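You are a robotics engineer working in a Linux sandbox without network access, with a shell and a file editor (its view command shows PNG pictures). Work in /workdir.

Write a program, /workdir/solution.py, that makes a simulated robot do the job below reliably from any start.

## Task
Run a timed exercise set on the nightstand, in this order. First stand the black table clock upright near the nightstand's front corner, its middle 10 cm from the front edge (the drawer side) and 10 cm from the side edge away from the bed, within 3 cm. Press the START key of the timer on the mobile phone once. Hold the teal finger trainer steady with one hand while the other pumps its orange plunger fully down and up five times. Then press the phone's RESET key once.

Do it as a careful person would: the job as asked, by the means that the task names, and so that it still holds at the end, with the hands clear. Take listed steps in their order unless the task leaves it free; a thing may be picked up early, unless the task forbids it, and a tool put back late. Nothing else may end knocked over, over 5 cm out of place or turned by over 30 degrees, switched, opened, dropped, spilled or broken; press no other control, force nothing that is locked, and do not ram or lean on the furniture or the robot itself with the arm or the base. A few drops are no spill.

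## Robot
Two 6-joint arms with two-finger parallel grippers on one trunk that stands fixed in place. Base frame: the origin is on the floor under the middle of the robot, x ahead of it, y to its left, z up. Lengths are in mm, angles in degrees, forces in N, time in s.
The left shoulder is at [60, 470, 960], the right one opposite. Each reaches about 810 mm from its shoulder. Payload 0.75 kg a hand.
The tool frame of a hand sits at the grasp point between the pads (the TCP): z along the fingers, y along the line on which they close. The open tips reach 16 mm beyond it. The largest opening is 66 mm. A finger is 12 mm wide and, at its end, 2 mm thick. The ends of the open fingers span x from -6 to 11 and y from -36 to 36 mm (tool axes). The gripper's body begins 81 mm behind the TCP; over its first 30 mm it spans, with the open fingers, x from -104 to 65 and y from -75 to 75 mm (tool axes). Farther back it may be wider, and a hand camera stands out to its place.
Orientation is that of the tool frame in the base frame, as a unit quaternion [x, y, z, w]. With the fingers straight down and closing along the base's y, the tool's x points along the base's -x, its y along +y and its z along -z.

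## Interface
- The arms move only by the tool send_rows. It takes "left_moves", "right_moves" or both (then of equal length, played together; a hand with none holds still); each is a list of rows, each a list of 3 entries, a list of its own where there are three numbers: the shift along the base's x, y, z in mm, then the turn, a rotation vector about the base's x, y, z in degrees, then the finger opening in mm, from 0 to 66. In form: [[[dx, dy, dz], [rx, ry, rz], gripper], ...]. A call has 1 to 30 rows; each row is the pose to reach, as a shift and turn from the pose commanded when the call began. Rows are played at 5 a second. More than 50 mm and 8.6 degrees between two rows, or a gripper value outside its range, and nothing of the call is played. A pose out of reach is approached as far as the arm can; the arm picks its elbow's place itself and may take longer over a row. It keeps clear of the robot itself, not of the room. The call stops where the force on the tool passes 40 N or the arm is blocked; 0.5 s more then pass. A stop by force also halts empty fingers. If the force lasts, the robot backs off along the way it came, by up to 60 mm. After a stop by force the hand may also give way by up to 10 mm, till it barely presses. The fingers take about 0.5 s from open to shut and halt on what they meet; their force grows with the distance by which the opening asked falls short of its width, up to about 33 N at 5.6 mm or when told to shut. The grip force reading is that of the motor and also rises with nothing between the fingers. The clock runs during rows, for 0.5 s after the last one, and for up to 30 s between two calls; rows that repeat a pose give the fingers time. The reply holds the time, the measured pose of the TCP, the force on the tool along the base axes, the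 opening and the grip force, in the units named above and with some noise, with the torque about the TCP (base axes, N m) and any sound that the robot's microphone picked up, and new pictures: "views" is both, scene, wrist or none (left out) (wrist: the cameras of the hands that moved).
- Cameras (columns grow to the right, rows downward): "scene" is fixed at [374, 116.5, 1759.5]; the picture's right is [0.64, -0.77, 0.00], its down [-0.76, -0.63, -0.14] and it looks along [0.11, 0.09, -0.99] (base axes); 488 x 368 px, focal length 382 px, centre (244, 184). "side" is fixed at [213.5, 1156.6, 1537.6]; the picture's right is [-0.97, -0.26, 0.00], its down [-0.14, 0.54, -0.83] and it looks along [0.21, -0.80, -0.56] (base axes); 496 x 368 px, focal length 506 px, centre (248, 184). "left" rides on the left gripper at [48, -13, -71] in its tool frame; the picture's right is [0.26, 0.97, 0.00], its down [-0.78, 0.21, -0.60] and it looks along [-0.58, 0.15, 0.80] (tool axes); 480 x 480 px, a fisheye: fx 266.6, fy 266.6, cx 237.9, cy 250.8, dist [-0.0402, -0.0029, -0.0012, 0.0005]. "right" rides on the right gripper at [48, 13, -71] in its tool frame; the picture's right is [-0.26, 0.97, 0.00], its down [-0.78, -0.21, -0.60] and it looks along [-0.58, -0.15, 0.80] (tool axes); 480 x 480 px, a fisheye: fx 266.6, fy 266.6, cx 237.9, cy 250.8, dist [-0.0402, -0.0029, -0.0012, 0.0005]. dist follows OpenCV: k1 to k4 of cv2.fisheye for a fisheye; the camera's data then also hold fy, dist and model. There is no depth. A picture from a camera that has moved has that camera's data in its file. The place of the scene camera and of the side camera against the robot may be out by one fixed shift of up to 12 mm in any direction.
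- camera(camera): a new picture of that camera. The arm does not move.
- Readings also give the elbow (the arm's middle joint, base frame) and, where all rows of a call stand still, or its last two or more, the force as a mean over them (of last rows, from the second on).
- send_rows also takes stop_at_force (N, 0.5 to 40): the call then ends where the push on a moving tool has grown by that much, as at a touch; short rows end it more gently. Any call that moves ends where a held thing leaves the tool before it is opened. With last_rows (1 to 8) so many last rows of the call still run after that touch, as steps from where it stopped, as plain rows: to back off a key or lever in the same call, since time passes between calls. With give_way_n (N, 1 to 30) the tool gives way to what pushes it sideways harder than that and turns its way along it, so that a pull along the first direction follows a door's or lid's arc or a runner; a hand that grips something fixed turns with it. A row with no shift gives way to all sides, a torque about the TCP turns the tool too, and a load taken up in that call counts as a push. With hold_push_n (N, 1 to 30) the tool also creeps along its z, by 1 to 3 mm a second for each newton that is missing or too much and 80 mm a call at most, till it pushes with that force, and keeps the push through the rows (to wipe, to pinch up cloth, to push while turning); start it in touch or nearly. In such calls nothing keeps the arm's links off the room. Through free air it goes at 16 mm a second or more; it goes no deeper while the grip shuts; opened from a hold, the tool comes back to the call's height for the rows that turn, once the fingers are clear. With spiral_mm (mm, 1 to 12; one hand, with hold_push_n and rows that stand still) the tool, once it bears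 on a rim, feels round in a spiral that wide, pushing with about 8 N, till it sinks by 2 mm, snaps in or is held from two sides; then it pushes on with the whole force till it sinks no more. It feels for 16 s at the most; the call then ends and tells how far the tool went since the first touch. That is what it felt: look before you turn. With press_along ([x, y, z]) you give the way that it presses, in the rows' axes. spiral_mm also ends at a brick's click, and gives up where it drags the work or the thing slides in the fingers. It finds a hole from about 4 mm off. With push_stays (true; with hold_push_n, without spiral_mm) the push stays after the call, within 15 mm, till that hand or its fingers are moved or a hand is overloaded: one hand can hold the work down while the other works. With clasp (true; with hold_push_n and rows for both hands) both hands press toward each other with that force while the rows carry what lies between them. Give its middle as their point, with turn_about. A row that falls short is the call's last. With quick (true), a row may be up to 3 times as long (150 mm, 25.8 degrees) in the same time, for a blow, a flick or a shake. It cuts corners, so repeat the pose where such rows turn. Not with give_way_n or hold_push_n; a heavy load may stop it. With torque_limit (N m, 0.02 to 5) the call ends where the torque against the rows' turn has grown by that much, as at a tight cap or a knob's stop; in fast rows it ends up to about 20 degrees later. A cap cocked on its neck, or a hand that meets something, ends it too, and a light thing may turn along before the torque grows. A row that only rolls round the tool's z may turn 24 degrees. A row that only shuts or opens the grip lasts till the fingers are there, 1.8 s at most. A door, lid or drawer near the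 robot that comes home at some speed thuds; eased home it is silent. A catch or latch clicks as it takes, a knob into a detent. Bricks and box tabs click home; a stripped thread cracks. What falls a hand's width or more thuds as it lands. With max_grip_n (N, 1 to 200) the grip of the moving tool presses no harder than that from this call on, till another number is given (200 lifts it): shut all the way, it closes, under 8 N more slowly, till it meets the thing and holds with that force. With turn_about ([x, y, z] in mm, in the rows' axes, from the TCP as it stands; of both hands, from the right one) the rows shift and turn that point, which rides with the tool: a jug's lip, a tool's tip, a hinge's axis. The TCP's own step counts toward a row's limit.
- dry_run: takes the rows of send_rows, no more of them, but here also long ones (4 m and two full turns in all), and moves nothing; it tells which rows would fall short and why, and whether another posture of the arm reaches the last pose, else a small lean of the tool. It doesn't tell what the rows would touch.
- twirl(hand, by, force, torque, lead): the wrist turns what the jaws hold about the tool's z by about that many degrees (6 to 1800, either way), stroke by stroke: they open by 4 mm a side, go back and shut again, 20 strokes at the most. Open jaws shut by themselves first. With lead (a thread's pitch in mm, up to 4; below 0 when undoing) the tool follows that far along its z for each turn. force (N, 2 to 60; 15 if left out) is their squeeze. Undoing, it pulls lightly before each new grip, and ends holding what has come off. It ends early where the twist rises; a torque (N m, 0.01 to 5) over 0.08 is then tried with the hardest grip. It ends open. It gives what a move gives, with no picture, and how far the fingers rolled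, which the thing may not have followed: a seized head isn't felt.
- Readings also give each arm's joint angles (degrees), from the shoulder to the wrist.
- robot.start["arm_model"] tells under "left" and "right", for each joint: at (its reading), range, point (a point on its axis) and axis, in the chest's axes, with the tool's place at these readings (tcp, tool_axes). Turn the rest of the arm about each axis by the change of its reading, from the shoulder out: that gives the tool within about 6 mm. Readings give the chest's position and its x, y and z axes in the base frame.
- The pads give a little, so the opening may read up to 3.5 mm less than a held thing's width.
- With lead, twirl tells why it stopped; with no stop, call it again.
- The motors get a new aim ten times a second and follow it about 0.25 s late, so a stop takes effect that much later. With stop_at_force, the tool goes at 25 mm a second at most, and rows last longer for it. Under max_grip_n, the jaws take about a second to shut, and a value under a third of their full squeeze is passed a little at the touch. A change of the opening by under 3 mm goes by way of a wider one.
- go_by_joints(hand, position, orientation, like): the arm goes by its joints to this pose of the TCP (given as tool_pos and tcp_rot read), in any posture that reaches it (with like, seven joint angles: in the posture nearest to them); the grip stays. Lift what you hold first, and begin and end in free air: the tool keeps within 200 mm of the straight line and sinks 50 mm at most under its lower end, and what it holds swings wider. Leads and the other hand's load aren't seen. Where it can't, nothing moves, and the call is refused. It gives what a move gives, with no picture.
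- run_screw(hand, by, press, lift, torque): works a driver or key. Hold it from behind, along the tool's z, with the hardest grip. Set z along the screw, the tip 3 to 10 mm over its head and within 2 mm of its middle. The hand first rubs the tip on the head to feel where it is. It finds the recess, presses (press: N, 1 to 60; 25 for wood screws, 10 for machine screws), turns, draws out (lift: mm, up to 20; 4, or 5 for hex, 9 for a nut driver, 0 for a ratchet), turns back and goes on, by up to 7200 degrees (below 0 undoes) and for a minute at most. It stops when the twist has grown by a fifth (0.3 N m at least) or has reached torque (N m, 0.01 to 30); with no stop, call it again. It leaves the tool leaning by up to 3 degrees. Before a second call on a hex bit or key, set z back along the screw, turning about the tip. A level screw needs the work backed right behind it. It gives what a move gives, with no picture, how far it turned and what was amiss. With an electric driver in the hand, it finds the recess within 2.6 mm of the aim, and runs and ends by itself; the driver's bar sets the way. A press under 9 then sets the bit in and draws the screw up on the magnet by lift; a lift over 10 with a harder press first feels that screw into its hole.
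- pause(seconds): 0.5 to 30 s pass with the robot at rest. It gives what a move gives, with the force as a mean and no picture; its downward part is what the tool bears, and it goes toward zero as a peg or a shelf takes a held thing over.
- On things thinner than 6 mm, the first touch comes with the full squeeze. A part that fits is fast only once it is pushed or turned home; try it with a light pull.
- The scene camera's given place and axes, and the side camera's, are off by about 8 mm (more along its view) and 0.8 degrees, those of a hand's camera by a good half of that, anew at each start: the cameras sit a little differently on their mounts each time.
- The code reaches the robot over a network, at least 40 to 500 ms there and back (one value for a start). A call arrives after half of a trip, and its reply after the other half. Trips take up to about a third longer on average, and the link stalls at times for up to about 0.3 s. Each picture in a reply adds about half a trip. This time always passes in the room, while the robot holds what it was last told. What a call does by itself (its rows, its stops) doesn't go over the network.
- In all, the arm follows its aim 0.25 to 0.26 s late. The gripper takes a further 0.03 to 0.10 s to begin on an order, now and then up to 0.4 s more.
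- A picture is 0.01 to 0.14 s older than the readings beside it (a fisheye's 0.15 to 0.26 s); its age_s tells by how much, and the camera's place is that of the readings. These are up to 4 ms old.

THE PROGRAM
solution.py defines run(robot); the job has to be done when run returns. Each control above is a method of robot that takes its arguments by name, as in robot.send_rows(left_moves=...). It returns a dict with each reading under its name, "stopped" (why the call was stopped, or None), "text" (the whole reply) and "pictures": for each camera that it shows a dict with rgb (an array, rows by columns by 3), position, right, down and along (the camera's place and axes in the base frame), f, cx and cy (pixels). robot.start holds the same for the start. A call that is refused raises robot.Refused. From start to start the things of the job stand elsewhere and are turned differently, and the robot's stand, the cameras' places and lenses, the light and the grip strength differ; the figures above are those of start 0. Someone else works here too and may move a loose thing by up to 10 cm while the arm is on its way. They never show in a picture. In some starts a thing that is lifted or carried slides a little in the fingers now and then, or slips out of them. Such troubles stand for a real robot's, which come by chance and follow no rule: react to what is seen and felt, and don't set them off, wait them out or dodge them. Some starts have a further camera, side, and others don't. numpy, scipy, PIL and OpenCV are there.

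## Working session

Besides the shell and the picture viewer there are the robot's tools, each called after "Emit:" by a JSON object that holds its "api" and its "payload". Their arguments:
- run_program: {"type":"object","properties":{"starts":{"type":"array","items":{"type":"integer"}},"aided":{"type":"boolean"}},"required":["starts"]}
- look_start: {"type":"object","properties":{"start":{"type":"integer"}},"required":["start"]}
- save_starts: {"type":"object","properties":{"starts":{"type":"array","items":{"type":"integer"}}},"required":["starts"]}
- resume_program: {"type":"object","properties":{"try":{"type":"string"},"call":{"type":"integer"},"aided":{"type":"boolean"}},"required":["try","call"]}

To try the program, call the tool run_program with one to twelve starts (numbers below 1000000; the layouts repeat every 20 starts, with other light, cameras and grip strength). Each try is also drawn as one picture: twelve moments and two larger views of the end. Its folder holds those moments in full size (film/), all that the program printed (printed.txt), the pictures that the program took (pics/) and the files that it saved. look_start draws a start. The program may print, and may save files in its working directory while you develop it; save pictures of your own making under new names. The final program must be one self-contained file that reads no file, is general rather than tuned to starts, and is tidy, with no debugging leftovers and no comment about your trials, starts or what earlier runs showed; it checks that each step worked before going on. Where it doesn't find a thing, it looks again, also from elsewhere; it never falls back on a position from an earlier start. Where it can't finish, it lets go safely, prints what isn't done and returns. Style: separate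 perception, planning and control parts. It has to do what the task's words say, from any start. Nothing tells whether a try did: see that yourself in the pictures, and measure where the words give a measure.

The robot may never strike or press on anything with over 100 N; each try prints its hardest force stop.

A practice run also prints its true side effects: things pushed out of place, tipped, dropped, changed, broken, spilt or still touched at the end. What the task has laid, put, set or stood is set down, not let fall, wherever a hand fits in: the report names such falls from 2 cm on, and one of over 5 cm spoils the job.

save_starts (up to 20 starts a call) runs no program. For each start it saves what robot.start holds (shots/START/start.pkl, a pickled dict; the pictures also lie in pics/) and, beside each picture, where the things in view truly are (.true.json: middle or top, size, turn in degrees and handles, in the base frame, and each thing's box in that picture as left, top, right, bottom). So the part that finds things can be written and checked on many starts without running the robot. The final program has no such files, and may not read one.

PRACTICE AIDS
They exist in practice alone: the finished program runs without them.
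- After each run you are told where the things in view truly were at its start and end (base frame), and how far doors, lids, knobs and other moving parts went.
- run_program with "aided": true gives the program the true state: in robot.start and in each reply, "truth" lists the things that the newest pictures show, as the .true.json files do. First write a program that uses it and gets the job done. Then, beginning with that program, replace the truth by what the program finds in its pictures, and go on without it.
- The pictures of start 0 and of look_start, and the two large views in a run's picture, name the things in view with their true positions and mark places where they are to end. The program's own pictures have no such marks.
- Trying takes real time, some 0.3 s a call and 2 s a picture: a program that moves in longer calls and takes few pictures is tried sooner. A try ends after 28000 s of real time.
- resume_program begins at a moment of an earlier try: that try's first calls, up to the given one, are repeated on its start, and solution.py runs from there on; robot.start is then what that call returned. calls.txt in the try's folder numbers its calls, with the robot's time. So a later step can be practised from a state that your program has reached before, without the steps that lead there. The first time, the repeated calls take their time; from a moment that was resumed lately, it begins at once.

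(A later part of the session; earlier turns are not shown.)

```bash
cd /workdir; cat src/p5_job.py
```

```text
# =============================================================================
# Control: the job
# =============================================================================

STROKES = 5
CLOCK_TOLERANCE = 26.  # the task's 3 cm, less the cameras' error
HOLD_PUSH, PUMP_PUSH = 22., 23.
WEIGHT_SAG = 9.  # how much lower the hand hangs with the clock in it
SETTING_GAP = 20.  # from this height the clock is set down by feel
# Poses from which the hands' cameras see the tabletop; the later ones serve for looking again.
LOOKOUTS = [{'left': Pose((300, 370, 1030), hand_axes(-55, 38)), 'right': Pose((340, -80, 1040), hand_axes(45, 27))},
            {'left': Pose((400, 330, 1010), hand_axes(-70, 35)), 'right': Pose((380, -60, 1000), hand_axes(30, 30))},
            {'left': Pose((260, 260, 1060), hand_axes(-35, 35)), 'right': Pose((400, -130, 1060), hand_axes(70, 32))}]
# Poses in which the open fingers stand out against the wall.
FINGER_CHECKS = {'left': [Pose((340, 330, 1040), hand_axes(heading, 55)) for heading in (-42, -25, -60)],
                 'right': [Pose((370, -130, 1060), hand_axes(heading, 55)) for heading in (10, -5, 25)]}


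class Job:
    """The right hand moves the clock and holds the trainer; the left hand presses keys and pumps."""

    def __init__(self, robot):
        self.link, self.scene = Link(robot), Scene()
        self.hands = self.left, self.right = [Hand(self.link, self.scene, name) for name in HANDS]
        self.clicked = {}  # for each key that has been pressed, whether it clicked
        self.exercise_plan = None
        self.slides = self.strokes = 0

    # ---- looking

    def calibrate_cameras(self):
        for hand in self.hands:
            best = 0.
            for pose in FINGER_CHECKS[hand.name]:
                hand.travel(pose, opening=OPEN, rest=2, look=True)
                opened = self.link.reply
                hand.play([hand.command], opening=SHUT, rest=4, look=True)
                mount, score = camera_mount(opened, self.link.reply, hand.name)
                if score > best:
                    self.scene.mounts[hand.name], best = mount, score
                if best > 0.72:
                    break

    def look_around(self):
        self.exercise_plan = None
        for lookout in LOOKOUTS:
            for hand in self.hands:
                hand.travel(lookout[hand.name], opening=OPEN, rest=2)
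            cameras = self.link.robot.start['pictures']
            missing = self.scene.survey({camera: self.link.call('camera', camera=camera) for camera in cameras})
            if not missing:
                return
        raise Failure('cannot find the ' + ' and the '.join(missing))

    # ---- the clock

    def clock_miss(self):
        return np.linalg.norm(self.scene.things['clock'].pose[:2] - self.scene.things['nightstand'].world(GOAL)[:2])

    def holds_clock(self):
        return self.right.opening == SHUT and 38 < self.right.gap < 58

    def approach_clock(self, grip):
        """Brings the open fingers round the clock; returns the grip that they have come to."""
        hand = self.right

        def backed(distance):
            return grasp_pose(self.scene.things['clock'], grip, distance)

        def miss():
            across = backed(0).axes[:, 1]
            return across * (across @ (backed(0).position - hand.pose.position))

        hand.travel(backed(APPROACH), opening=OPEN, look=True)
        hand.check('clock')
        hand.play([hand.command_for(backed(STANDOFF))], rest=2, look=True)
        hand.steer('clock', miss, 2.)
        hand.play([hand.command.moved(*hand.pose.to(backed(0)))], pace=15, rest=2)
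        clock = self.scene.things['clock']
        return Pose(clock.local(hand.pose.position), yawed(-clock.pose[2]) @ hand.pose.axes)

    def grip_clock(self):
        self.right.play([self.right.command], opening=SHUT, rest=5)
        self.right.free_lag = -DROOP - WEIGHT_SAG
        if not self.holds_clock():
            raise Upset('the fingers did not close on the clock')

    def move_loaded(self, move):
        """Takes a move up again after a stop: far out, the joints' friction alone can read as a great force."""
        for _ in range(4):
            with contextlib.suppress(Upset):
                return move()
            if not self.holds_clock():
                raise Upset('the clock slipped out of the fingers')
        raise Upset('the hand does not get on with the clock')

    def lift_clock(self):
        """Returns how far the clock has slid in the fingers; after a long slide it had better be gripped anew."""
        hand, taken = self.right, self.right.pose
        height, slant = hand.tip[2] + CARRY_LIFT, min(hand.arm.overreach(hand.reading) / 330, 0.14)
        self.move_loaded(lambda: hand.lift(height, slant=slant, pace=20, look=True))
        slide = max(0, self.scene.clock_slide(self.link.reply, hand.name, taken))
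        if slide > 10 and self.slides < 5:
            self.slides += 1
            raise Upset(f'the clock slid by {slide:.0f} mm in the fingers')
        return slide

    def carry_clock(self, place, slide):
        """Takes the lifted clock over the other things, till the hand is a little above the pose place."""
        hand = self.right
        over = hand.command_for(place, CARRY_LIFT + slide + SAG)
        near = hand.command_for(place, SETTING_GAP + slide + DROOP + WEIGHT_SAG)
        self.move_loaded(lambda: hand.play([hand.arm.stretched(pose, hand.reading) for pose in hand.command.line_to(over, 4)], pace=25))
        self.move_loaded(lambda: hand.play([near], pace=15, rest=2))

    def release_clock(self):
        """Opens the hand and backs it out; a clock that it holds is first lowered till its weight is taken."""
        hand = self.right
        if self.holds_clock():
            with contextlib.suppress(Upset):
                self.move_loaded(lambda: hand.bear(18, pace=6))
        hand.play([hand.command], opening=OPEN, rest=3)
        hand.play([hand.command_for(hand.pose.moved(-STANDOFF * hand.pose.axes[:, 2]), SAG)], pace=25, rest=0)

    def move_clock(self):
        grip, placed = plan_clock(self.scene, self.right.arm)
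        place = grasp_pose(placed, self.approach_clock(grip))
        try:
            self.grip_clock()
            slide = self.lift_clock()
            self.carry_clock(place, slide)
        finally:
            self.release_clock()

    def place_clock(self, tolerance):
        """Moves the clock till it is seen standing within tolerance of its place."""
        moves = 0
        while self.clock_miss() > tolerance:
            if moves == 3:
                raise Failure('the clock does not come to stand at its place')
            self.move_clock()
            self.look_around()
            moves += 1

    # ---- the timer

    def key_has_worked(self, key):
        """Judges by the timer's bar in the last picture, or else by the click."""
        full = self.scene.timer_is_full(self.link.reply, self.left.name)
        return self.clicked[key] if full is None else full == (key == 'RESET')

    def press_key(self, key):
        hand, spot = self.left, KEYS[key] + KEY_AIM
        hand.hover('phone', spot, plan_key(self.scene, hand.arm, key, self.right.arm.balls(self.right.pose)))
        hand.aim('phone', spot, 1.5)
        if key in self.clicked and self.key_has_worked(key):
            return
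        self.clicked[key] = False
        self.clicked[key] = hand.creep(TOP_HEIGHT + spot[2])
        hand.lift(TOP_HEIGHT + spot[2] + HOVER, pace=45, rest=2, look=True)
        hand.check('phone')
        if not self.key_has_worked(key):
            raise Upset(f'the timer did not follow the {key} key')

    def start_timer(self):
        if not self.clicked:
            self.place_clock(CLOCK_TOLERANCE)
            self.prepare_exercise()
        self.press_key('START')

    # ---- the trainer

    def prepare_exercise(self):
        """Brings the holding hand over the trainer, so that the set fits into the timer's run."""
        if self.exercise_plan is None:
            spot, holding, pumping = plan_exercise(self.scene, self.right.arm, self.left.arm)
            self.right.hover('trainer', spot, holding, HOLD_HOVER)
            self.right.aim('trainer', spot, 2.5)
            self.exercise_plan = spot, pumping

    def hold_trainer(self):
        """Presses on the trainer's body, unless the hand does so already."""
        holder, height = self.right, TOP_HEIGHT + TRAINER_TOP
        if holder.push < HOLD_PUSH / 2:
            holder.bear(HOLD_PUSH, pace=10, height=height)
        if abs(holder.tip[2] - height) > 8:
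            raise Upset('the trainer is not held')

    def exercise(self):
        holder, pumper = self.right, self.left
        if self.strokes == STROKES:
            return
        self.prepare_exercise()
        spot, pumping = self.exercise_plan
        self.link.call('camera', camera=holder.name)
        holder.aim('trainer', spot, 4.)
        self.hold_trainer()
        pumper.hover('trainer', PLUNGER_TOP * UP, pumping)
        pumper.aim('trainer', PLUNGER_TOP * UP, 5.)
        self.pump()
        pumper.withdraw()
        holder.travel(LOOKOUTS[0][holder.name])

    def pump(self):
        """The first stroke feels for the plunger's stop; the others have to get as deep.

        The hand is drawn in a little at the bottom and let out at the top, so that the elbow shares the load."""
        hand, stop = self.left, TOP_HEIGHT + PLUNGER_TOP - PLUNGER_TRAVEL
        leeway = 2 * hand.arm.outward(hand.pose)
        down, bottom = hand.lowered(stop, PUMP_PUSH).moved(-leeway / 2), -np.inf
        while self.strokes < STROKES:
            with contextlib.suppress(Upset):  # a stop by force lets the plunger back only a little
                hand.play([hand.arm.swung(down.moved(leeway), 18), down], pace=25)
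            if hand.tip[2] > bottom + 0.5:
                self.hold_trainer()
                down, bottom = hand.sink(stop + 1.5)
            if not stop - 7 < bottom < stop + 4:
                raise Upset('the plunger did not go fully down')
            self.strokes += 1
            self.hold_trainer()
            hand.lift(bottom + PLUNGER_TRAVEL + 9, slant=0.035)

    # ---- the whole

    def attempt(self, step, *arguments):
        """Runs the step; after an upset, it looks around and runs it again."""
        for number in range(8):
            try:
                if number:
                    self.look_around()
                return step(*arguments)
            except Upset as upset:
                print(f'Setback: {upset}.')
        raise Failure('too many setbacks')

    def finish(self):
        self.look_around()
        self.place_clock(CLOCK_TOLERANCE)

    def run(self):
        steps = {'calibrate the hand cameras': (self.calibrate_cameras,),
                 'find the things': (self.look_around,),
                 'stand the clock at its place': (self.place_clock, CLOCK_TOLERANCE - 4),
                 'press START': (self.start_timer,),
                 'pump the trainer': (self.exercise,),
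                 'press RESET': (self.press_key, 'RESET'),
                 'check that the clock still stands at its place': (self.finish,)}
        try:
            for name in list(steps):
                self.attempt(*steps[name])
                del steps[name]
        except (Failure, self.link.robot.Refused) as reason:
            for hand in self.hands:
                with contextlib.suppress(Upset, self.link.robot.Refused):
                    hand.travel(LOOKOUTS[0][hand.name])
            print(f'Stopped: {reason}. Not done: {"; ".join(steps)}. Strokes made: {self.strokes} of {STROKES}.')


def run(robot):
    Job(robot).run()
```

```bash
cd /workdir; cat src/p2_scene.py src/p3_plan.py
```

```text
# =============================================================================
# Perception: the things on the nightstand, and where they and the hands are
# =============================================================================

def oblong(length, width, radius=0., middle=(0, 0)):
    angles = np.radians(np.linspace(0, 90, 4 if radius else 1))
    corner = np.stack([length / 2 + radius * (np.cos(angles) - 1), width / 2 + radius * (np.sin(angles) - 1)], 1)
    return np.vstack([corner, corner[::-1] * (-1, 1), -corner, corner[::-1] * (1, -1)]) + middle


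def circle(radius, stop=345):
    angles = np.radians(np.arange(0, stop + 1, 15))
    return radius * np.stack([np.cos(angles), np.sin(angles)], 1)


def level(shape, *heights):
    return [(x, y, z) for z in heights for x, y in shape]


def upright(shape, *depths):
    return [(x, y, z) for y in depths for x, z in shape]


def block(xs, ys, zs):
    return list(itertools.product(xs, ys, zs))


def filled(corners, steps=5):
    """The corners and points on all the lines between them."""
    corners, share = np.asarray(corners, float), np.linspace(0, 1, steps)[:, None, None, None]
    return np.unique((corners[:, None] * share + corners * (1 - share)).reshape(-1, 3).round(1), axis=0)


# The nightstand's x runs along its front edge toward the bed, its y toward the drawer side.
TOP_SIZE = np.array([621., 541.])
NIGHTSTAND = Thing('nightstand', [Part('slab', level(oblong(*TOP_SIZE), 0), 'tabletop')], symmetry=180)

SCREEN_MIDDLE = np.array([-5., 0., 9.5])
KEYS = {'START': np.array([52.7, -14.1, 10.5]), 'RESET': np.array([52.7, 14.1, 10.5])}
BAR_END = np.array([27., -14.2, 9.5])  # on the timer's bar, dark till the timer has run for about 6 s
PHONE = Thing('phone', [Part('patch', level(oblong(94.9, 54.9), 0) + SCREEN_MIDDLE, 'screen'),
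                        *(Part('patch', level(oblong(11.3, 22.3), -0.5) + key, 'bright') for key in KEYS.values()),
                        Part('solid', level(oblong(134, 67), 0, 9))])

TRAINER_TOP, PLUNGER_TOP, PLUNGER_TRAVEL = 34., 64., 15.
TRAINER = Thing('trainer', [Part('solid', level(oblong(73.6, 93.3, 7), 7.5, 28.5) + level(oblong(62.5, 82.2, 1.5), 34), 'teal'),
                            Part('solid', level(circle(21.9), 57, 61.6), 'orange')], symmetry=180)

CLOCK_HEIGHT = 133.
CLOCK_ARCH = [*circle(41.5, 180) + (0, 90.8), (-41.5, 18.2), (41.5, 18.2)]
CLOCK = Thing('clock', [Part('solid', level(oblong(90.8, 57, 3), 1, 18.2), 'bright'),
                        Part('solid', upright(CLOCK_ARCH, -22.9, 22.9), 'lacquer')], symmetry=180)

# One finger in the tool frame, with y counted outward from its pad.
FINGER_EDGES = [(18.2, 16.2, -22), (10.5, 0, 16), (0.1, 0, 16), (-13.4, 3.6, -23)]
FINGER_SHAPES = [[(10.5, 0, 16), (0, 0, 16), (-26, 0, -60), (-26, 30, -60), (22, 23, -38), (22, 0, -38)],
                 block((10, 33), (0, 30), (-47, -60)) + block((-26, 25), (0, 32), (-78,))]
# The rest of a hand: rail, hand camera, camera bracket and motor.
BODY_SHAPES = [block((-28, 38), (-75, 75), (-81, -111)), block((35, 66), (-30, 30), (-56, -105)),
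               block((-104, -28), (-25, 25), (-81, -140)), block((-35, 35), (-32, 32), (-111, -215))]


def finger(points, gap, side):
    return (np.asarray(points, float) + (0, gap / 2, 0)) * (1, side, 1)


def finger_shapes(gap):
    return [finger(shape, gap, side) for shape in FINGER_SHAPES for side in (-1, 1)]


def camera_pose(picture):
    axes = Rotation.from_matrix(np.stack([picture['right'], picture['down'], picture['along']], 1))
    return np.array(picture['position'], float), axes.as_matrix()


def read_pose(reply, hand):
    return Pose(np.array(reply[hand + '_tool_pos'], float), Rotation.from_quat(reply[hand + '_tcp_rot']).as_matrix())


def finger_view(reply, hand):
    """The hand camera's view in the tool frame."""
    picture, tool = reply['pictures'][hand], read_pose(reply, hand)
    position, axes = camera_pose(picture)
    position = tool.local(position) + TOP_HEIGHT * UP
    return View(picture, position, tool.axes.T @ axes, position, np.zeros(6), [4, 4, 4, .3, .3, .3])


def finger_lines(edges, gap, sides=(-1, 1)):
    return Thing('fingers', [Part('line', finger(edges, gap, side)[::side], 'dark') for side in sides])


def camera_mount(opened, shut, hand):
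    """How far the hand's camera sits off its mount, and how well that explains the open and the shut fingers.

    Each finger's end has to fit by itself, since a glaring face can pass for the finger's side."""
    view, shut_view, gap = finger_view(opened, hand), finger_view(shut, hand), opened[hand + '_finger_gap']
    fingers, shut_fingers = finger_lines(FINGER_EDGES, gap), finger_lines(FINGER_EDGES[:2], shut[hand + '_finger_gap'])
    ends = [finger_lines(FINGER_EDGES[1:3], gap, [side]) for side in (-1, 1)]
    results = []
    for shift in block(range(-12, 13, 6), range(-12, 13, 6), range(-18, 19, 6)):
        view.error = np.r_[shift, 0., 0., 0.]
        fit([view], [fingers], [], (12, 8, 5, 3, 2.5, 2.5))
        shut_view.error = view.error
        scores = agreement([view], fingers), agreement([shut_view], shut_fingers), min(agreement([view], end, (), 0.1) for end in ends)
        results.append((view.error, np.cbrt(np.prod(scores))))
    mount, score = max(results, key=lambda result: result[1])
    shut_view.error, shut_view.expected, shut_view.doubt = mount, mount, shut_view.doubt / 4
    fit([shut_view], [shut_fingers], [], (3, 2.5))
    return shut_view.error, score


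def search(views, model, middle, radius, turns, others=(), step=12):
    """The best placing of the model within radius of middle, and its agreement with the views."""
    return best_fit(views, model, candidates(views, model, middle, radius, turns, step, 4), others)


def align_on_phone(views):
    """Finds the phone's lit screen in each view, and shifts the views till they agree on its place."""
    phones, scores = zip(*(search([view], PHONE, WORK_AREA, 280, range(0, 180, 12)) for view in views))
    places, trust = np.array([phone.pose[:2] for phone in phones]), np.where(np.array(scores) > SEEN, scores, 0)
    backed = (np.linalg.norm(places[:, None] - places, axis=2) < 90) * trust
    chosen = np.argmax(backed.sum(1) + [0.1 / view.doubt[3] for view in views] * (trust > 0))
    best = phones[chosen]
    for view, phone, backing in zip(views, phones, backed[chosen]):
        turn = yawed(wrapped(best.pose[2] - phone.pose[2], 180))
        pivot = best.world(SCREEN_MIDDLE) + turn @ (view.pivot + view.error[:3] - phone.world(SCREEN_MIDDLE))
        aligned = np.r_[pivot - view.pivot, turn_between(np.eye(3), turn @ rotation(view.error[3:]))]
        view.error = aligned if backing else view.expected.copy()
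    return best_fit(views, PHONE, [best.pose, (*best.world(2 * SCREEN_MIDDLE)[:2], best.pose[2] + 180)])[0]


def find_all(views):
    things = [align_on_phone(views)]
    for model, radius, turns in ((TRAINER, 280, range(0, 180, 15)), (NIGHTSTAND, 210, range(13, 78, 4)),
                                 (CLOCK, 350, range(0, 180, 15))):
        things.append(search(views, model, things[0].pose, radius, turns, things)[0])
        fit(views, things, things, (6, 4, 3))
    return things


def share_seen(views, thing, things):
    """The agreement in the two views that show the thing best."""
    return np.mean(sorted(agreement([view], thing, things) for view in views)[-2:])


def is_missing(view, thing, things):
    """Whether a loose thing should be in plain view and is not."""
    plain = thing.name != 'nightstand' and points_in_view(view, thing, things) > 60
    return plain and agreement([view], thing, things) < 0.2


def has_moved(view, thing, others):
    """Whether the thing fits the view badly, or clearly better somewhere else."""
    score = agreement([view], thing, others)
    if not 0.25 < score < 0.6:
        return score <= 0.25
    rival, rival_score = search([view], thing, thing.pose, 110, thing.pose[2] + np.array([-12, 0, 12]), others, step=7)
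    return rival_score > score + 0.08 and np.linalg.norm(rival.pose[:2] - thing.pose[:2]) > 5


def bar_is_full(view, phone):
    """Whether the timer's bar reaches its end; None if that spot is hidden or washed out."""
    patch = np.stack(np.meshgrid(np.arange(-3.5, 3.6, .5), np.arange(-3, 3.1, .5), [0]), -1)[:, :, 0]
    pixels = view.project(phone.world(BAR_END + patch))
    if not view.usable[view.index(pixels)].all():
        return None
    red = view.colours(pixels)[..., 0]
    if np.percentile(red.min(0), 25) < 0.7 * red.max():
        return True
    return False if red.min() < 245 else None


class Scene:
    """Where the things are, and how far each hand truly lies from its readings."""

    def __init__(self):
        self.things = {}
        self.mounts = {hand: np.zeros(6) for hand in HANDS}
        self.errors = {hand: np.zeros(6) for hand in HANDS}

    def true_pose(self, reading, hand):
        return reading.moved(self.errors[hand][:3], self.errors[hand][3:])

    def reading_for(self, pose, hand):
        return pose.moved(-self.errors[hand][:3], -self.errors[hand][3:])

    def view(self, reply, camera, tracking=False):
        """The camera's picture with the hands left out. In tracking, a hand's error changes little."""
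        picture = reply['pictures'][camera]
        position, axes = camera_pose(picture)
        if camera in HANDS:
            tool, mount = read_pose(reply, camera), self.mounts[camera]
            belief = (self.errors[camera], [5, 5, 5, 2, 2, 2]) if tracking else (np.zeros(6), [6, 6, 6, 3, 3, 3])
            view = View(picture, position + tool.axes @ mount[:3], rotation(tool.axes @ mount[3:]) @ axes, tool.position, *belief)
        else:
            view = View(picture, position, axes, position, np.zeros(6), [9, 9, 11, .6, .6, .6])
        for hand in HANDS:
            shapes, tool = finger_shapes(reply[hand + '_finger_gap']), read_pose(reply, hand)
            if hand == camera:
                tool = tool.moved(view.error[:3], view.error[3:])
            else:
                shapes, tool = shapes + BODY_SHAPES, self.true_pose(tool, hand)
            for shape in shapes:
                view.blank(tool.world(filled(shape)), 4)
        return view

    def survey(self, replies):
        """Finds all things afresh in the cameras' replies. Returns the names of those not seen."""
        views = {camera: self.view(reply, camera) for camera, reply in replies.items()}
        things = find_all(list(views.values()))
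        self.things = {thing.name: thing for thing in things if share_seen(views.values(), thing, things) > SEEN}
        for hand in HANDS:
            self.errors[hand] = views[hand].error
        return [thing.name for thing in things if thing.name not in self.things]

    def track(self, reply, hand, name):
        """Refines the hand's error and the named thing's place; False if things are not as known."""
        view = self.view(reply, hand, tracking=True)
        things = {thing.name: thing.at(thing.pose) for thing in self.things.values()}
        wanted, others = things[name], [thing for thing in things.values() if thing.name != name]
        align(view, [wanted, *others])
        fit([view], [wanted, *others], [wanted], (10, 6, 4, 3, 2.5))
        error = view.error
        if any(is_missing(view, thing, things.values()) for thing in others) or has_moved(view, wanted, others):
            return False
        self.things, self.errors[hand] = things, error
        return True

    def clock_slide(self, reply, hand, taken):
        """How far the clock has slid down in the fingers, since the hand gripped it at the pose taken."""
        view, clock, scores = self.view(reply, hand), self.things['clock'], {}
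        unmoved = np.concatenate(read_pose(reply, hand).to(taken))
        for guess in range(0, 100, 6):
            view.expected = view.error = unmoved + (0, 0, guess, 0, 0, 0)
            fit([view], [clock], [], (16, 10, 6, 4, 3))
            scores[view.error[2] - unmoved[2]] = agreement([view], clock)
        return max(scores, key=scores.get)

    def timer_is_full(self, reply, hand):
        """Reads the timer's bar in a picture in which the phone has been tracked."""
        return bar_is_full(self.view(reply, hand, tracking=True), self.things['phone'])


# =============================================================================
# Planning: poses of the hands that are in reach and clear of things
# =============================================================================

TIP = np.array([10., 0., 16.])  # the corner of the shut fingers that touches, in the tool frame
OPEN, SHUT = 66., 0.
APPROACH, STANDOFF = 150., 80.  # how far from the grasp the open hand takes its first and its last look
HOVER = 30.  # how far above a key or the plunger the fingertips take their last look
HOLD_HOVER = PLUNGER_TOP - TRAINER_TOP + 18  # the same for the trainer's body, clear of the plunger
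TRAVEL_HEIGHT = TOP_HEIGHT + CLOCK_HEIGHT + 45
CARRY_LIFT = PLUNGER_TOP + 24
KEY_AIM = np.array([-.5, 0., 1.])  # from a key's middle to where the tip lands, in the phone's frame
GOAL = np.array([-215., 170., 0.])  # the clock's place, 10 cm in from two edges, in the nightstand's frame

# Balls (x, y, z, radius) round a hand, with room for its errors.
FINGER_BALLS = np.array([(6, 1, 10, 7), (3, 4, -5, 13), (1, 9, -25, 21), (5, 12, -52, 30)], float)
BODY_BALLS = np.array([*((x, y, -95, 26) for x in (-12, 22) for y in range(-60, 61, 30)), (50, 0, -76, 30),
                       (-45, 0, -118, 28), (-82, 0, -106, 36), (0, 0, -140, 42), (0, 0, -190, 46)], float)


def hand_axes(heading, tilt, roll=0):
    """Fingers that lean by tilt from straight down toward heading; unrolled, they close level."""
    return yawed(heading) @ rotation((0, 180 - tilt, 0)) @ yawed(roll)


class Arm:
    """The geometry of one arm."""

    def __init__(self, start, hand):
        model = start['arm_model'][hand]
        chest = Pose(start['chest position'], np.transpose(start['chest axes']))
        joints = chest.world([model['point'][1], model['point'][3], model['point'][5], model['tcp']])
        self.name, self.shoulder = hand, joints[0]
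        self.upper_arm, self.forearm, self.hand_length = np.linalg.norm(np.diff(joints, axis=0), axis=1)

    def heading(self, point):
        return np.degrees(np.arctan2(point[1] - self.shoulder[1], point[0] - self.shoulder[0]))

    def outward(self, pose):
        return unit((pose.position - self.shoulder) * (1, 1, 0))

    def wrist(self, pose):
        return pose.world((0, 0, -self.hand_length))

    def shoulder_axis(self, pose):
        return unit(np.cross(self.wrist(pose) - self.shoulder, UP))

    def elbow(self, pose):
        span = self.wrist(pose) - self.shoulder
        length = np.linalg.norm(span)
        cosine = (self.upper_arm ** 2 + length ** 2 - self.forearm ** 2) / (2 * self.upper_arm * length)
        turn = rotation(self.shoulder_axis(pose) * np.degrees(np.arccos(min(cosine, 1))))
        return self.shoulder + turn @ unit(span) * self.upper_arm

    def spare_reach(self, pose):
        return self.upper_arm + self.forearm - np.linalg.norm(self.wrist(pose) - self.shoulder)

    def overreach(self, pose):
        """How much farther out the pose lies than the arm can lift a load without its force reading too high."""
        return max(0, 88 - self.spare_reach(pose))

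    def stretched(self, pose, like):
        """The pose, moved outward if need be, so that a load that is far out at like is not drawn in."""
        drawn_in = max(0, self.overreach(like) - self.overreach(pose))
        return pose.moved(self.outward(pose) * drawn_in)

    def strain(self, pose):
        """A cost for a nearly straight elbow, or for a wrist that is nearly straight or near its stop."""
        bend = np.degrees(np.arccos(unit(self.wrist(pose) - self.elbow(pose)) @ pose.axes[:, 2]))
        spare = self.spare_reach(pose)
        return (0.25 * max(0, 65 - spare) + 0.6 * max(0, 40 - spare) + 5 * max(0, 15 - spare)
                + 0.5 * max(0, 20 - bend, 5 * (bend - 95)) + 4 * max(0, 12 - bend))

    def swung(self, pose, rise):
        """The pose raised by the shoulder joint alone, so that the other joints' friction plays no part."""
        axis, span = self.shoulder_axis(pose), pose.position - self.shoulder
        radius = np.linalg.norm(np.cross(axis, span))
        turn = axis * np.degrees(np.arcsin((span[2] + rise) / radius) - np.arcsin(span[2] / radius))
        return pose.moved(rotation(turn) @ span - span, turn)

    def above(self, pose, height):
        """The pose raised till the fingertips are at that height: swung at first, then drawn back."""
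        rise = max(0, height - pose.world(TIP)[2])
        pose = self.swung(pose, min(rise, HOLD_HOVER))
        return pose.moved(pose.axes[:, 2] * max(0, rise - HOLD_HOVER) / min(pose.axes[2, 2], -0.6))

    def balls(self, pose, gap=0):
        fingers = [np.c_[finger(FINGER_BALLS[:, :3], gap, side), FINGER_BALLS[:, 3]] for side in (-1, 1)]
        hand = np.vstack([*fingers, BODY_BALLS])
        forearm = np.linspace(self.wrist(pose), self.elbow(pose), 7)[1:]
        return np.vstack([np.c_[pose.world(hand[:, :3]), hand[:, 3]], np.c_[forearm, np.full(6, 45)]])


def clearance(balls, things, touched=None):
    """The least room between the balls and the things, but for the part that is to be touched."""
    return min((part.distance(thing.local(balls[:, :3])) - balls[:, 3]).min()
               for thing in things for part in thing.parts if part.kind == 'solid' and part is not touched)


def room_between(balls, others):
    return (cdist(balls[:, :3], others[:, :3]) - balls[:, 3:] - others[:, 3]).min()


def crowding(room):
    return 1.5 * max(0, 15 - room) + 4 * max(0, 7 - room)


def touch_options(scene, arm, points, touched, depth=0., tilts=range(15, 56, 8)):
    """Ways to press shut fingers that deep into one of the points, as (cost, pose, balls), best first."""
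    options = []
    for point, aside, tilt, roll in itertools.product(points, range(-60, 61, 20), tilts, (-50, -25, 0, 25, 50)):
        axes = hand_axes(arm.heading(point) + aside, tilt, roll)
        pose = Pose(point - axes @ TIP, axes)
        awkward = 0.04 * abs(aside) + 0.05 * abs(roll) + 0.008 * (tilt - 20) ** 2
        if awkward + arm.strain(scene.reading_for(pose, arm.name)) < 40:
            way = [arm.swung(pose, -depth), *(arm.above(pose, height) for height in np.linspace(point[2] + HOVER, TRAVEL_HEIGHT, 4))]
            strain = max(arm.strain(scene.reading_for(stage, arm.name)) for stage in way)
            balls = np.vstack([arm.balls(stage) for stage in way])
            body = arm.balls(way[0])[2 * len(FINGER_BALLS):]
            room = min(clearance(balls, scene.things.values(), touched), clearance(body, scene.things.values()))
            options.append((awkward + strain + crowding(room), pose, balls))
    return sorted(options, key=lambda option: option[0])


def cheapest(options, what):
    """The plan of the best (cost, plan) option, if it is good enough."""
    cost, plan = min(options, key=lambda option: option[0], default=(np.inf, None))
    if cost > 80:
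        raise Failure(f'no clear way in reach to {what}')
    return plan


def plan_key(scene, arm, key, other_arm):
    """The axes of the hand for pressing the key, clear of the balls round the other arm."""
    options = touch_options(scene, arm, [scene.things['phone'].world(KEYS[key])], PHONE.parts[-1], tilts=range(26, 45, 3))
    return cheapest([(cost + 2 * crowding(room_between(way, other_arm)), pose.axes) for cost, pose, way in options],
                    f'the {key} key')


def plan_exercise(scene, holder, pumper):
    """The spot on the trainer (its own frame) and the axes for holding it, and the axes for pumping."""
    trainer = scene.things['trainer']
    spots = trainer.world(block((-22, 0, 22), (-33, 33), (TRAINER_TOP,)))
    holds = touch_options(scene, holder, spots, TRAINER.parts[0])[:80]
    pumps = touch_options(scene, pumper, [trainer.world(PLUNGER_TOP * UP)], TRAINER.parts[1], PLUNGER_TRAVEL)[:80]
    options = []
    for hold_cost, hold, _ in holds:
        holding = holder.balls(hold)
        for pump_cost, pump, way in pumps:
            room = room_between(holding, way)
            options.append((hold_cost + pump_cost + 2 * crowding(room), (trainer.local(hold.world(TIP)), hold.axes, pump.axes)))
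    return cheapest(options, 'hold and pump the trainer')


def grasp_pose(clock, grip, backed=0.):
    """The hand's pose for the grip, which is a pose in the clock's frame, or that far before it."""
    return Pose(clock.world(grip.world((0, 0, -backed))), yawed(clock.pose[2]) @ grip.axes)


def plan_clock(scene, arm):
    """The grip across the clock's thickness, and the clock as it is to stand.

    A low grip is best: from it, a clock that slips is guided by the fingers till it stands."""
    def strain(*poses):
        return max(arm.strain(scene.reading_for(pose, arm.name)) for pose in poses)

    clock, nightstand = scene.things['clock'], scene.things['nightstand']
    trainer, goal = scene.things['trainer'].world((0, 0, 0)), nightstand.world(GOAL)
    others = [thing for thing in scene.things.values() if thing is not clock]
    foot = filled(level(oblong(91, 57), 5))
    end = 180 * (abs(wrapped(arm.heading(clock.pose) - clock.pose[2])) > 90)
    options = []
    for tilt, height in itertools.product(range(26, 69, 3), (52, 60, 70, 78, 85, 100)):
        grip = Pose(height * UP, hand_axes(end, tilt))
        way = [grasp_pose(clock, grip, backed) for backed in (0, STANDOFF / 2, STANDOFF, APPROACH)]
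        balls = np.vstack([arm.balls(pose, OPEN) for pose in way])
        body = arm.balls(way[0])[2 * len(FINGER_BALLS):]
        room = min(clearance(balls, others), clearance(body, [clock]) + 8, (body[:, 2] - body[:, 3]).min() - TOP_HEIGHT + 3)
        grasp_cost = strain(*way) + crowding(room) + 0.1 * tilt + 0.5 * (height - 52)
        grasp_cost += min(arm.overreach(scene.reading_for(way[0], arm.name)), 25)
        for offset, aside in itertools.product([(0, 0), *circle(8)[::3]], range(-30, 31, 10) if grasp_cost < 80 else ()):
            place = nightstand.world(GOAL + (*offset, 0))
            placed = clock.at((*place[:2], arm.heading(place) + aside - end))
            pose = grasp_pose(placed, grip)
            balls = [arm.balls(pose, OPEN), arm.balls(grasp_pose(placed, grip, STANDOFF / 2).moved(-12 * UP), OPEN)]
            room = clearance(np.vstack([*balls, np.c_[placed.world(foot), np.zeros(len(foot))]]), others)
            cost = strain(pose, arm.above(pose, TRAVEL_HEIGHT), *way[0].line_to(pose, 4)[1:-1]) + crowding(room)
            cost += 0.8 * np.hypot(*offset) + 0.1 * abs(wrapped(placed.pose[2] - clock.pose[2]))
            cost += 1.2 * (np.linalg.norm(goal - trainer) - np.linalg.norm(place - trainer))
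            options.append((grasp_cost + cost, (grip, placed)))
    return cheapest(options, 'move the clock')
```

```bash
cd /workdir; cat src/p1_vision.py; cat dev/wrap.py; cat dev/x.py | tail -70
```

```text
# =============================================================================
# Perception: pictures, and outline models fitted to them
# =============================================================================

# Ways in which the inside of an outline differs from its surroundings, as weights on R, G, B.
CONTRASTS = {
    'bright': [(.33, .33, .33)],
    'dark': [(-.33, -.33, -.33)],
    'screen': [(-.25, .2, .7)],
    'teal': [(-1.4, 1.2, .4)],
    'orange': [(1., -.35, -.35), (.15, .1, .05)],
    'lacquer': [(-.45, -.45, -.45), (.25, .25, .25)],
    'tabletop': [(-.33, -.33, -.33), (-.6, -1., 2.2)],
}
DIRECTIONS = 16


class Part:
    """A piece of a thing: a convex 'solid', a flat 'patch' or an open 'line'.

    Corners of patches and lines run counter-clockwise as seen. A 'slab' is a patch of which only
    those edges count that the camera sees from the inner side."""

    def __init__(self, kind, corners, contrast=None):
        self.kind, self.corners, self.contrast = kind, np.array(corners, float), contrast
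        if kind == 'solid':
            self.faces = np.unique(ConvexHull(self.corners).equations.round(3), axis=0)
        else:
            self.normal = unit(np.cross(self.corners, np.roll(self.corners, -1, 0)).sum(0))

    def rim(self, eye):
        """The outline seen from eye as a counter-clockwise path; None if it is turned away."""
        rays = self.corners - eye
        along = unit(rays.mean(0))
        if self.kind == 'line':
            return self.corners
        if self.kind != 'solid':
            return np.vstack([self.corners, self.corners[:1]]) if along @ self.normal < -0.2 else None
        if (rays @ along).min() < 1:
            return None
        across = unit(np.cross(along, np.eye(3)[np.argmin(abs(along))]))
        seen = rays @ np.stack([across, np.cross(across, along)], 1) / (rays @ along)[:, None]
        order = cv2.convexHull(np.float32(1000 * seen), returnPoints=False).ravel()
        return self.corners[[*order, order[0]]]

    def distance(self, points):
        """How far the points lie outside this solid, at the least."""
        return (points @ self.faces[:, :3].T + self.faces[:, 3]).max(-1)

    def hides(self, points, eye):
        """Which of the points lie behind or in this solid, seen from eye."""
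        height = points @ self.faces[:, :3].T + self.faces[:, 3] + 0.7
        rate = (eye - points) @ self.faces[:, :3].T
        crossing = -height / np.where(abs(rate) < 1e-9, 1e-9, rate)
        enter = np.where(rate < 0, crossing, 0).max(1).clip(0)
        return enter < np.where(rate >= 0, crossing, 1).min(1)


class Thing:
    """A model standing on the tabletop; pose is its x, y and turn."""

    def __init__(self, name, parts, pose=(0, 0, 0), symmetry=360):
        self.name, self.parts, self.symmetry = name, parts, symmetry
        self.pose = np.array(pose, float)

    def at(self, pose):
        return Thing(self.name, self.parts, pose, self.symmetry)

    def world(self, points):
        return np.asarray(points, float) @ yawed(self.pose[2]).T + (*self.pose[:2], TOP_HEIGHT)

    def local(self, points):
        return (np.asarray(points, float) - (*self.pose[:2], TOP_HEIGHT)) @ yawed(self.pose[2])


class View:
    """A picture and its camera.

    error (shift, then turn about pivot) corrects the camera's pose; it is believed to lie within
    doubt of expected."""

    def __init__(self, picture, position, axes, pivot, expected, doubt):
        self.image = cv2.GaussianBlur(np.float32(picture['rgb']), (0, 0), 0.6)
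        self.level = cv2.GaussianBlur(self.image.mean(2), (0, 0), 4) + 20
        self.focal, self.centre = picture['f'], np.array([picture['cx'], picture['cy']])
        self.distortion = picture['dist'] if picture.get('model') == 'fisheye' else None
        self.position, self.axes, self.pivot = position, axes, pivot
        self.expected, self.doubt = np.array(expected, float), np.array(doubt, float)
        self.error = self.expected.copy()
        self.usable = np.zeros(self.level.shape, np.uint8)
        self.usable[3:-3, 3:-3] = 1
        if self.distortion is not None:
            rows, columns = np.indices(self.level.shape)
            self.usable[np.hypot(columns - self.centre[0], rows - self.centre[1]) > FISHEYE_RADIUS] = 0

    def pose(self, error=None):
        error = self.error if error is None else error
        turn = rotation(error[3:])
        return self.pivot + error[:3] + turn @ (self.position - self.pivot), turn @ self.axes

    def project(self, points, error=None):
        position, axes = self.pose(error)
        ray = (points - position) @ axes
        if self.distortion is None:
            return ray[..., :2] / np.maximum(ray[..., 2:], 1) * self.focal + self.centre
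        radius = np.hypot(ray[..., 0], ray[..., 1]) + 1e-9
        angle = np.arctan2(radius, ray[..., 2])
        bend = np.polyval([*self.distortion[::-1], 1], np.minimum(angle, 1.5) ** 2)
        return ray[..., :2] * (self.focal * angle * bend / radius)[..., None] + self.centre

    def index(self, pixels):
        rows, columns = self.level.shape
        return (pixels[..., 1] + .5).clip(0, rows - 1).astype(int), (pixels[..., 0] + .5).clip(0, columns - 1).astype(int)

    def colours(self, pixels):
        return cv2.remap(self.image, np.float32(pixels), None, cv2.INTER_LINEAR, borderMode=cv2.BORDER_REPLICATE)

    def blank(self, points, margin):
        """Leave out the part of the picture that the hull of these points covers."""
        position, axes = self.pose()
        points = points[(points - position) @ axes[:, 2] > -10]
        if len(points):
            hull = cv2.convexHull(self.project(points).clip(-2000, 2000).astype(np.int32))
            cv2.fillConvexPoly(self.usable, hull, 0)
            cv2.polylines(self.usable, [hull], True, 0, 2 * margin)

    def edge_map(self, contrast, spread):
        """Per direction, how clear an edge of this contrast lies within spread pixels (0 to 255)."""
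        maps = np.zeros((DIRECTIONS, *self.level.shape), np.uint8)
        for weights in CONTRASTS[contrast]:
            feature = cv2.GaussianBlur(self.image @ np.float32(weights), (0, 0), 0.7)
            dx, dy = (-cv2.Sobel(feature, cv2.CV_32F, *order) / 3 / self.level for order in ((1, 0), (0, 1)))
            size = np.hypot(dx, dy) + 1e-6
            clear = 255 * clarity(size) * self.usable
            for k, angle in enumerate(np.arange(DIRECTIONS) * 2 * np.pi / DIRECTIONS):
                cosine = np.maximum((dx * float(np.cos(angle)) + dy * float(np.sin(angle))) / size, 0)
                maps[k] = np.maximum(maps[k], clear * np.square(np.square(np.square(cosine))))
        disc = cv2.getStructuringElement(cv2.MORPH_ELLIPSE, (2 * spread + 1,) * 2)
        maps = np.array([cv2.GaussianBlur(cv2.dilate(layer, disc), (0, 0), spread / 2) for layer in maps])
        maps[:, self.usable == 0] = 77
        return maps


def clarity(step):
    """Maps a colour step, relative to the local brightness, to 0..1."""
    return step ** 2 / (step ** 2 + 0.17 ** 2)


def outline(view, thing, others=(), spacing=4):
    """Unhidden points on the thing's outlines, their tangents (its own frame) and contrasts."""
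    eye = view.pose()[0]
    own_eye = thing.local(eye)
    points, tangents, contrasts = [np.zeros((0, 3))], [np.zeros((0, 3))], []
    for part in thing.parts:
        rim = part.rim(own_eye) if part.contrast else None
        if rim is None:
            continue
        sides = np.diff(rim, axis=0)
        ends = np.cumsum(np.linalg.norm(sides, axis=1))
        step = max(spacing * np.linalg.norm(rim.mean(0) - own_eye) / view.focal, ends[-1] / 200)
        run = np.arange(step / 2, ends[-1], step)
        side = np.searchsorted(ends, run)
        tangent = unit(sides[side])
        point = rim[side] + sides[side] - tangent * (ends[side] - run)[:, None]
        shown = np.ones(len(run), bool)
        if part.kind == 'slab':
            shown = ((own_eye - point) * np.cross(tangent, part.normal)).sum(1) < 30
        for solid in thing.parts:
            if solid is not part and solid.kind == 'solid':
                shown &= ~solid.hides(point, own_eye)
        for other in others:
            for solid in other.parts:
                if other.name != thing.name and solid.kind == 'solid':
                    shown &= ~solid.hides(other.local(thing.world(point)), other.local(eye))
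        points.append(point[shown])
        tangents.append(tangent[shown])
        contrasts += [part.contrast] * int(shown.sum())
    return np.concatenate(points), np.concatenate(tangents), np.array(contrasts, str)


def in_picture(view, points, tangents):
    """Pixels of outline points, and the outward normals there."""
    pixels = view.project(points)
    along = unit(view.project(points + 0.1 * tangents) - pixels)
    return pixels, np.stack([-along[..., 1], along[..., 0]], -1)


def nearest_edges(view, pixels, normals, contrasts, reach):
    """For each pixel, the offset along its normal of the best edge within reach, and its clarity."""
    offsets = np.arange(-reach - 1.5, reach + 1.6, 0.5)
    lines = pixels[:, None] + normals[:, None] * offsets[:, None]
    along = normals[:, None, ::-1] * (1, -1)
    profile = sum(view.colours(lines + k * along) for k in (-1.5, 0, 1.5)) / 3
    step = (profile[:, :-4] - profile[:, 4:]) * 1.3 / view.level[view.index(pixels)][:, None, None]
    response = np.zeros(step.shape[:2])
    for contrast in set(contrasts):
        chosen = contrasts == contrast
        response[chosen] = (step[chosen] @ np.transpose(CONTRASTS[contrast])).max(2)
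    before, peak, after = response[:, :-2], response[:, 1:-1], response[:, 2:]
    offsets = offsets[3:-3]
    clear = clarity(peak) * (peak > np.maximum(before, 0)) * (peak >= after) * view.usable[view.index(lines[:, 3:-3])]
    best = (clear * np.sqrt(abs(peak)) ** 0.5 * np.exp(-(offsets / reach) ** 2)).argmax(1)
    pick = np.arange(len(best)), best
    bend = np.maximum(2 * peak[pick] - before[pick] - after[pick], 1e-6)
    return offsets[best] + (0.25 * (after[pick] - before[pick]) / bend).clip(-.25, .25), clear[pick]


def matched_outline(view, thing, others, reach):
    """The usable outline points (own frame), their pixels and normals, edge offsets and clarities."""
    points, tangents, contrasts = outline(view, thing, others)
    pixels, normals = in_picture(view, thing.world(points), tangents @ yawed(thing.pose[2]).T)
    shown = view.usable[view.index(pixels)] > 0
    if shown.sum() < 4:
        return None
    edges = nearest_edges(view, pixels[shown], normals[shown], contrasts[shown], reach)
    return points[shown], pixels[shown], normals[shown], *edges


def fit(views, things, free, reaches=(8, 6, 4, 3, 2.5, 2.5), others=()):
    """Adjusts the views' errors and the poses of the free things till the outlines lie on edges."""
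    size = 6 * len(views) + 3 * len(free)
    for reach in reaches:
        rows, offsets, clarities = [np.zeros((0, size))], [[]], [[]]
        for v, view in enumerate(views):
            for thing in things:
                match = matched_outline(view, thing, [*things, *others], reach)
                if match is None:
                    continue
                points, pixels, normals, offset, clear = match
                moved = {6 * v + k: view.project(thing.world(points), view.error + 0.01 * np.eye(6)[k]) for k in range(6)}
                for k in range(3 if thing in free else 0):
                    nudged = thing.at(thing.pose + 0.01 * np.eye(3)[k])
                    moved[6 * len(views) + 3 * free.index(thing) + k] = view.project(nudged.world(points))
                rows.append(np.zeros((len(points), size)))
                for column, shifted in moved.items():
                    rows[-1][:, column] = ((shifted - pixels) * normals).sum(1) / 0.01
                offsets.append(offset)
                clarities.append(clear)
        rows, offsets, clarities = map(np.concatenate, (rows, offsets, clarities))
        stiffness = np.concatenate([view.doubt for view in views] + [[30., 30., 20.]] * len(free)) ** -2.
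        pull = np.concatenate([view.expected - view.error for view in views] + [np.zeros(3 * len(free))])
        change, scale = np.zeros(size), reach / 3
        for _ in range(5):
            weights = clarities / (1 + ((offsets - rows @ change) / scale) ** 2) / (2 + 2 * scale ** 2)
            change = np.linalg.solve(rows.T * weights @ rows + np.diag(stiffness), rows.T * weights @ offsets + stiffness * pull)
        for v, view in enumerate(views):
            view.error = view.error + change[6 * v:6 * v + 6]
        for thing, step in zip(free, change[6 * len(views):].reshape(-1, 3)):
            thing.pose = thing.pose + step


def agreement(views, thing, others=(), discount=12):
    """The share of the thing's outline that lies on a clear edge; little outline in view counts less."""
    found, count = 0., discount
    for view in views:
        slack = max(1.8, 1.3 * view.focal / max(80, np.linalg.norm(view.pose()[0] - thing.world((0, 0, 30)))))
        match = matched_outline(view, thing, others, round(slack + 1))
        if match is not None:
            found += (match[4] * np.exp(-(match[3] / slack) ** 2)).sum()
            count += len(match[4])
    return found / count


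def points_in_view(view, thing, others):
    return view.usable[view.index(view.project(thing.world(outline(view, thing, others)[0])))].sum()


def align(view, things):
    """Fits the view to the things as they stand, from several turns unless the first is good."""
    weights = [min(points_in_view(view, thing, things), 80) + 1 for thing in things]
    results = []
    for turn in np.vstack([np.zeros(3), 4 * np.eye(3), -4 * np.eye(3)]):
        view.error = view.expected + np.r_[0, 0, 0, turn]
        fit([view], things, [], (24, 16, 10, 6, 4))
        results.append((np.average([agreement([view], thing, things) for thing in things], weights=weights), view.error))
        if results[-1][0] > 0.5:
            break
    view.error = max(results, key=lambda result: result[0])[1]


def candidates(views, thing, middle, radius, turns, step, count):
    """The most promising distinct poses of the thing within radius of middle."""
    tiles = int(np.ceil(radius / 70))
    centres = (np.arange(tiles) * 2 + 1 - tiles) * radius / tiles
    within = np.arange(-radius / tiles + step / 2, radius / tiles, step)
    grid = np.stack(np.meshgrid(within, within, [0.]), -1).reshape(-1, 3)
    poses, scores, edge_map = [], [], functools.lru_cache(None)(View.edge_map)
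    for x, y, turn in itertools.product(centres, centres, turns):
        guess = thing.at((middle[0] + x, middle[1] + y, turn))
        total, used = np.zeros(len(grid)), 4
        for view in views:
            distance = np.linalg.norm(view.pose()[0] - guess.world((0, 0, 0)))
            spread = 2 ** int(np.clip(np.round(np.log2(0.6 * step * view.focal / distance)), 1, 3))
            points, tangents, contrasts = outline(view, guess, spacing=9)
            points, tangents = guess.world(points), tangents @ yawed(turn).T
            normals = in_picture(view, points, tangents)[1]
            direction = np.round(np.arctan2(normals[:, 1], normals[:, 0]) * DIRECTIONS / 2 / np.pi).astype(int)
            for contrast in set(contrasts):
                chosen = contrasts == contrast
                rows, columns = view.index(view.project(points[chosen] + grid[:, None]))
                total += edge_map(view, contrast, spread)[direction[chosen] % DIRECTIONS, rows, columns].sum(1)
            used += len(points)
        poses.append(guess.pose + grid)
        scores.append(total / used)
    poses, scores, best = np.concatenate(poses), np.concatenate(scores), []
    for _ in range(count):
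        best.append(poses[scores.argmax()])
        close = np.linalg.norm(poses[:, :2] - best[-1][:2], axis=1) < 2 * step
        scores[close & (abs(wrapped(poses[:, 2] - best[-1][2], thing.symmetry)) < 25)] = -1
    return best


def best_fit(views, thing, poses, others=(), reaches=(10, 7, 5, 3, 2.5, 2.5)):
    """Fits from each pose and keeps the best: returns the placed thing and its agreement."""
    initial, results = [view.error for view in views], []
    for pose in poses:
        guess = thing.at(pose)
        fit(views, [guess, *others], [guess], reaches)
        results.append((agreement(views, guess, others), guess, [view.error for view in views]))
        for view, error in zip(views, initial):
            view.error = error
    score, guess, errors = max(results, key=lambda result: result[0])
    for view, error in zip(views, errors):
        view.error = error
    return guess, score


# ---- development logging ----
import pickle, sys, time, traceback
LOG = []
_call = Link.call
def call(self, control, **kw):
    fr = sys._getframe(1); names = []; hand = None; job = None; cmd = None
    while fr is not None and not (fr.f_code.co_name == 'run' and 'robot' in fr.f_locals):
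        me = fr.f_locals.get('self')
        if isinstance(me, Hand) and hand is None: hand = me; cmd = fr.f_locals['command'] if fr.f_code.co_name == 'send' else me.command
        if isinstance(me, Job): job = me
        if fr.f_code.co_name not in ('play', 'send', 'attempt', '<dictcomp>', 'run'): names.append(fr.f_code.co_name)
        fr = fr.f_back
    old = self.reply; n0 = self.clicks; self.reply = {**self.reply, 'heard': None}
    try: r = _call(self, control, **kw)
    except Exception as e: print('refused', control, names, str(e)[:200]); raise
    d = dict(r); d['kw'] = kw; d['control'] = control
    if d.get('pictures') is old.get('pictures'): d['pictures'] = {}
    if job:
        d['things'] = {n: t.pose.copy() for n, t in job.scene.things.items()}
        d['errors'] = dict(job.scene.errors); d['mounts'] = dict(job.scene.mounts)
        d['state'] = dict(strokes=job.strokes, clicked=dict(job.clicked), hands={h.name: (h.command.position, h.command.axes, h.opening, h.free_lag) for h in job.hands})
    if hand: d['hand'] = hand.name; d['cmd'] = (cmd.position, cmd.axes)
    LOG.append(('/'.join(names[::-1]), d))
    return r
Link.call = call
_run = run
def run(robot):
    LOG.append(('start', robot.start))
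    try: _run(robot)
    except Exception: traceback.print_exc(file=sys.stdout)
    finally: pickle.dump(LOG, open('log.pkl', 'wb'))

def resumed(robot, run, call):
    """Rebuilds the job's state at a logged call."""
    L = pickle.load(open(f'/workdir/runs/{run}/log.pkl', 'rb'))
    r = L[call][1]
    robot.start['arm_model'] = L[0][1]['arm_model']; robot.start['pictures'] = L[0][1]['pictures']
    job = Job(robot)
    job.scene.errors = dict(r['errors']); job.scene.mounts = dict(r['mounts'])
    job.scene.things = {m.name: m.at(r['things'][m.name]) for m in (PHONE, TRAINER, NIGHTSTAND, CLOCK) if m.name in r['things']}
    for h, (p, a, o, f) in r['state']['hands'].items():
        hand = getattr(job, h); job.link.commands[h], hand.opening, hand.free_lag = Pose(p, a), o, f
    if 'hand' in r: job.link.commands[r['hand']] = Pose(*r['cmd'])
    job.strokes, job.clicked = r['state']['strokes'], dict(r['state']['clicked'])
    return job

def keys(self):
    hand = self.left; spot = KEYS['START'] + KEY_AIM; target = self.scene.things['phone'].world(spot); height = target[2]
    def miss(): return (target - hand.arm.swung(hand.pose, target[2] - hand.tip[2]).world(TIP)) * (1, 1, 0)
    stats = {}
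    for n in range(330):
        kind = 'ABC'[n % 3]
        hand.play([hand.arm.swung(hand.command, hand.lag + 9 + height + 16 - hand.tip[2] + 0)], rest=0) if hand.lag < -20 else None
        hand.free_lag = hand.lag
        for _ in range(4):
            if np.linalg.norm(miss()) < 1.8: break
            hand.play([hand.command.moved(miss())], rest=0)
        for gap in (8, 2., 2.):
            if hand.tip[2] > height + gap + 1:
                hand.play([hand.lowered(height + gap)], pace=15, rest=0); hand.free_lag = hand.lag
        c = self.link.clicks
        for _ in range(12):
            if self.link.clicks > c: break
            hand.wait(3)
        hand.wait(4)
        c = self.link.clicks; key = [t['now'] for t in self.link.reply.get('truth', []) if 'start key' in t['name']]
        if kind == 'A': hand.swing(HOVER + hand.lag + SAG, pace=45, rest=0)
        if kind == 'B': hand.swing(49, pace=50, rest=0)
        if kind == 'C':
            up = hand.arm.swung(hand.command, 80); s, t = hand.command.to(up)
            hand.send('send_rows', up, left_moves=[[s.tolist(), t.tolist(), 0]] * 2, quick=True, views='none')
        if key and key[0] > .75: stats.setdefault(kind, []).append(self.link.clicks - c)
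    for k, v in stats.items(): print(k, len(v), sum(v))
def _run(robot):
    keys(resumed(robot, '045_start24', 49))
```

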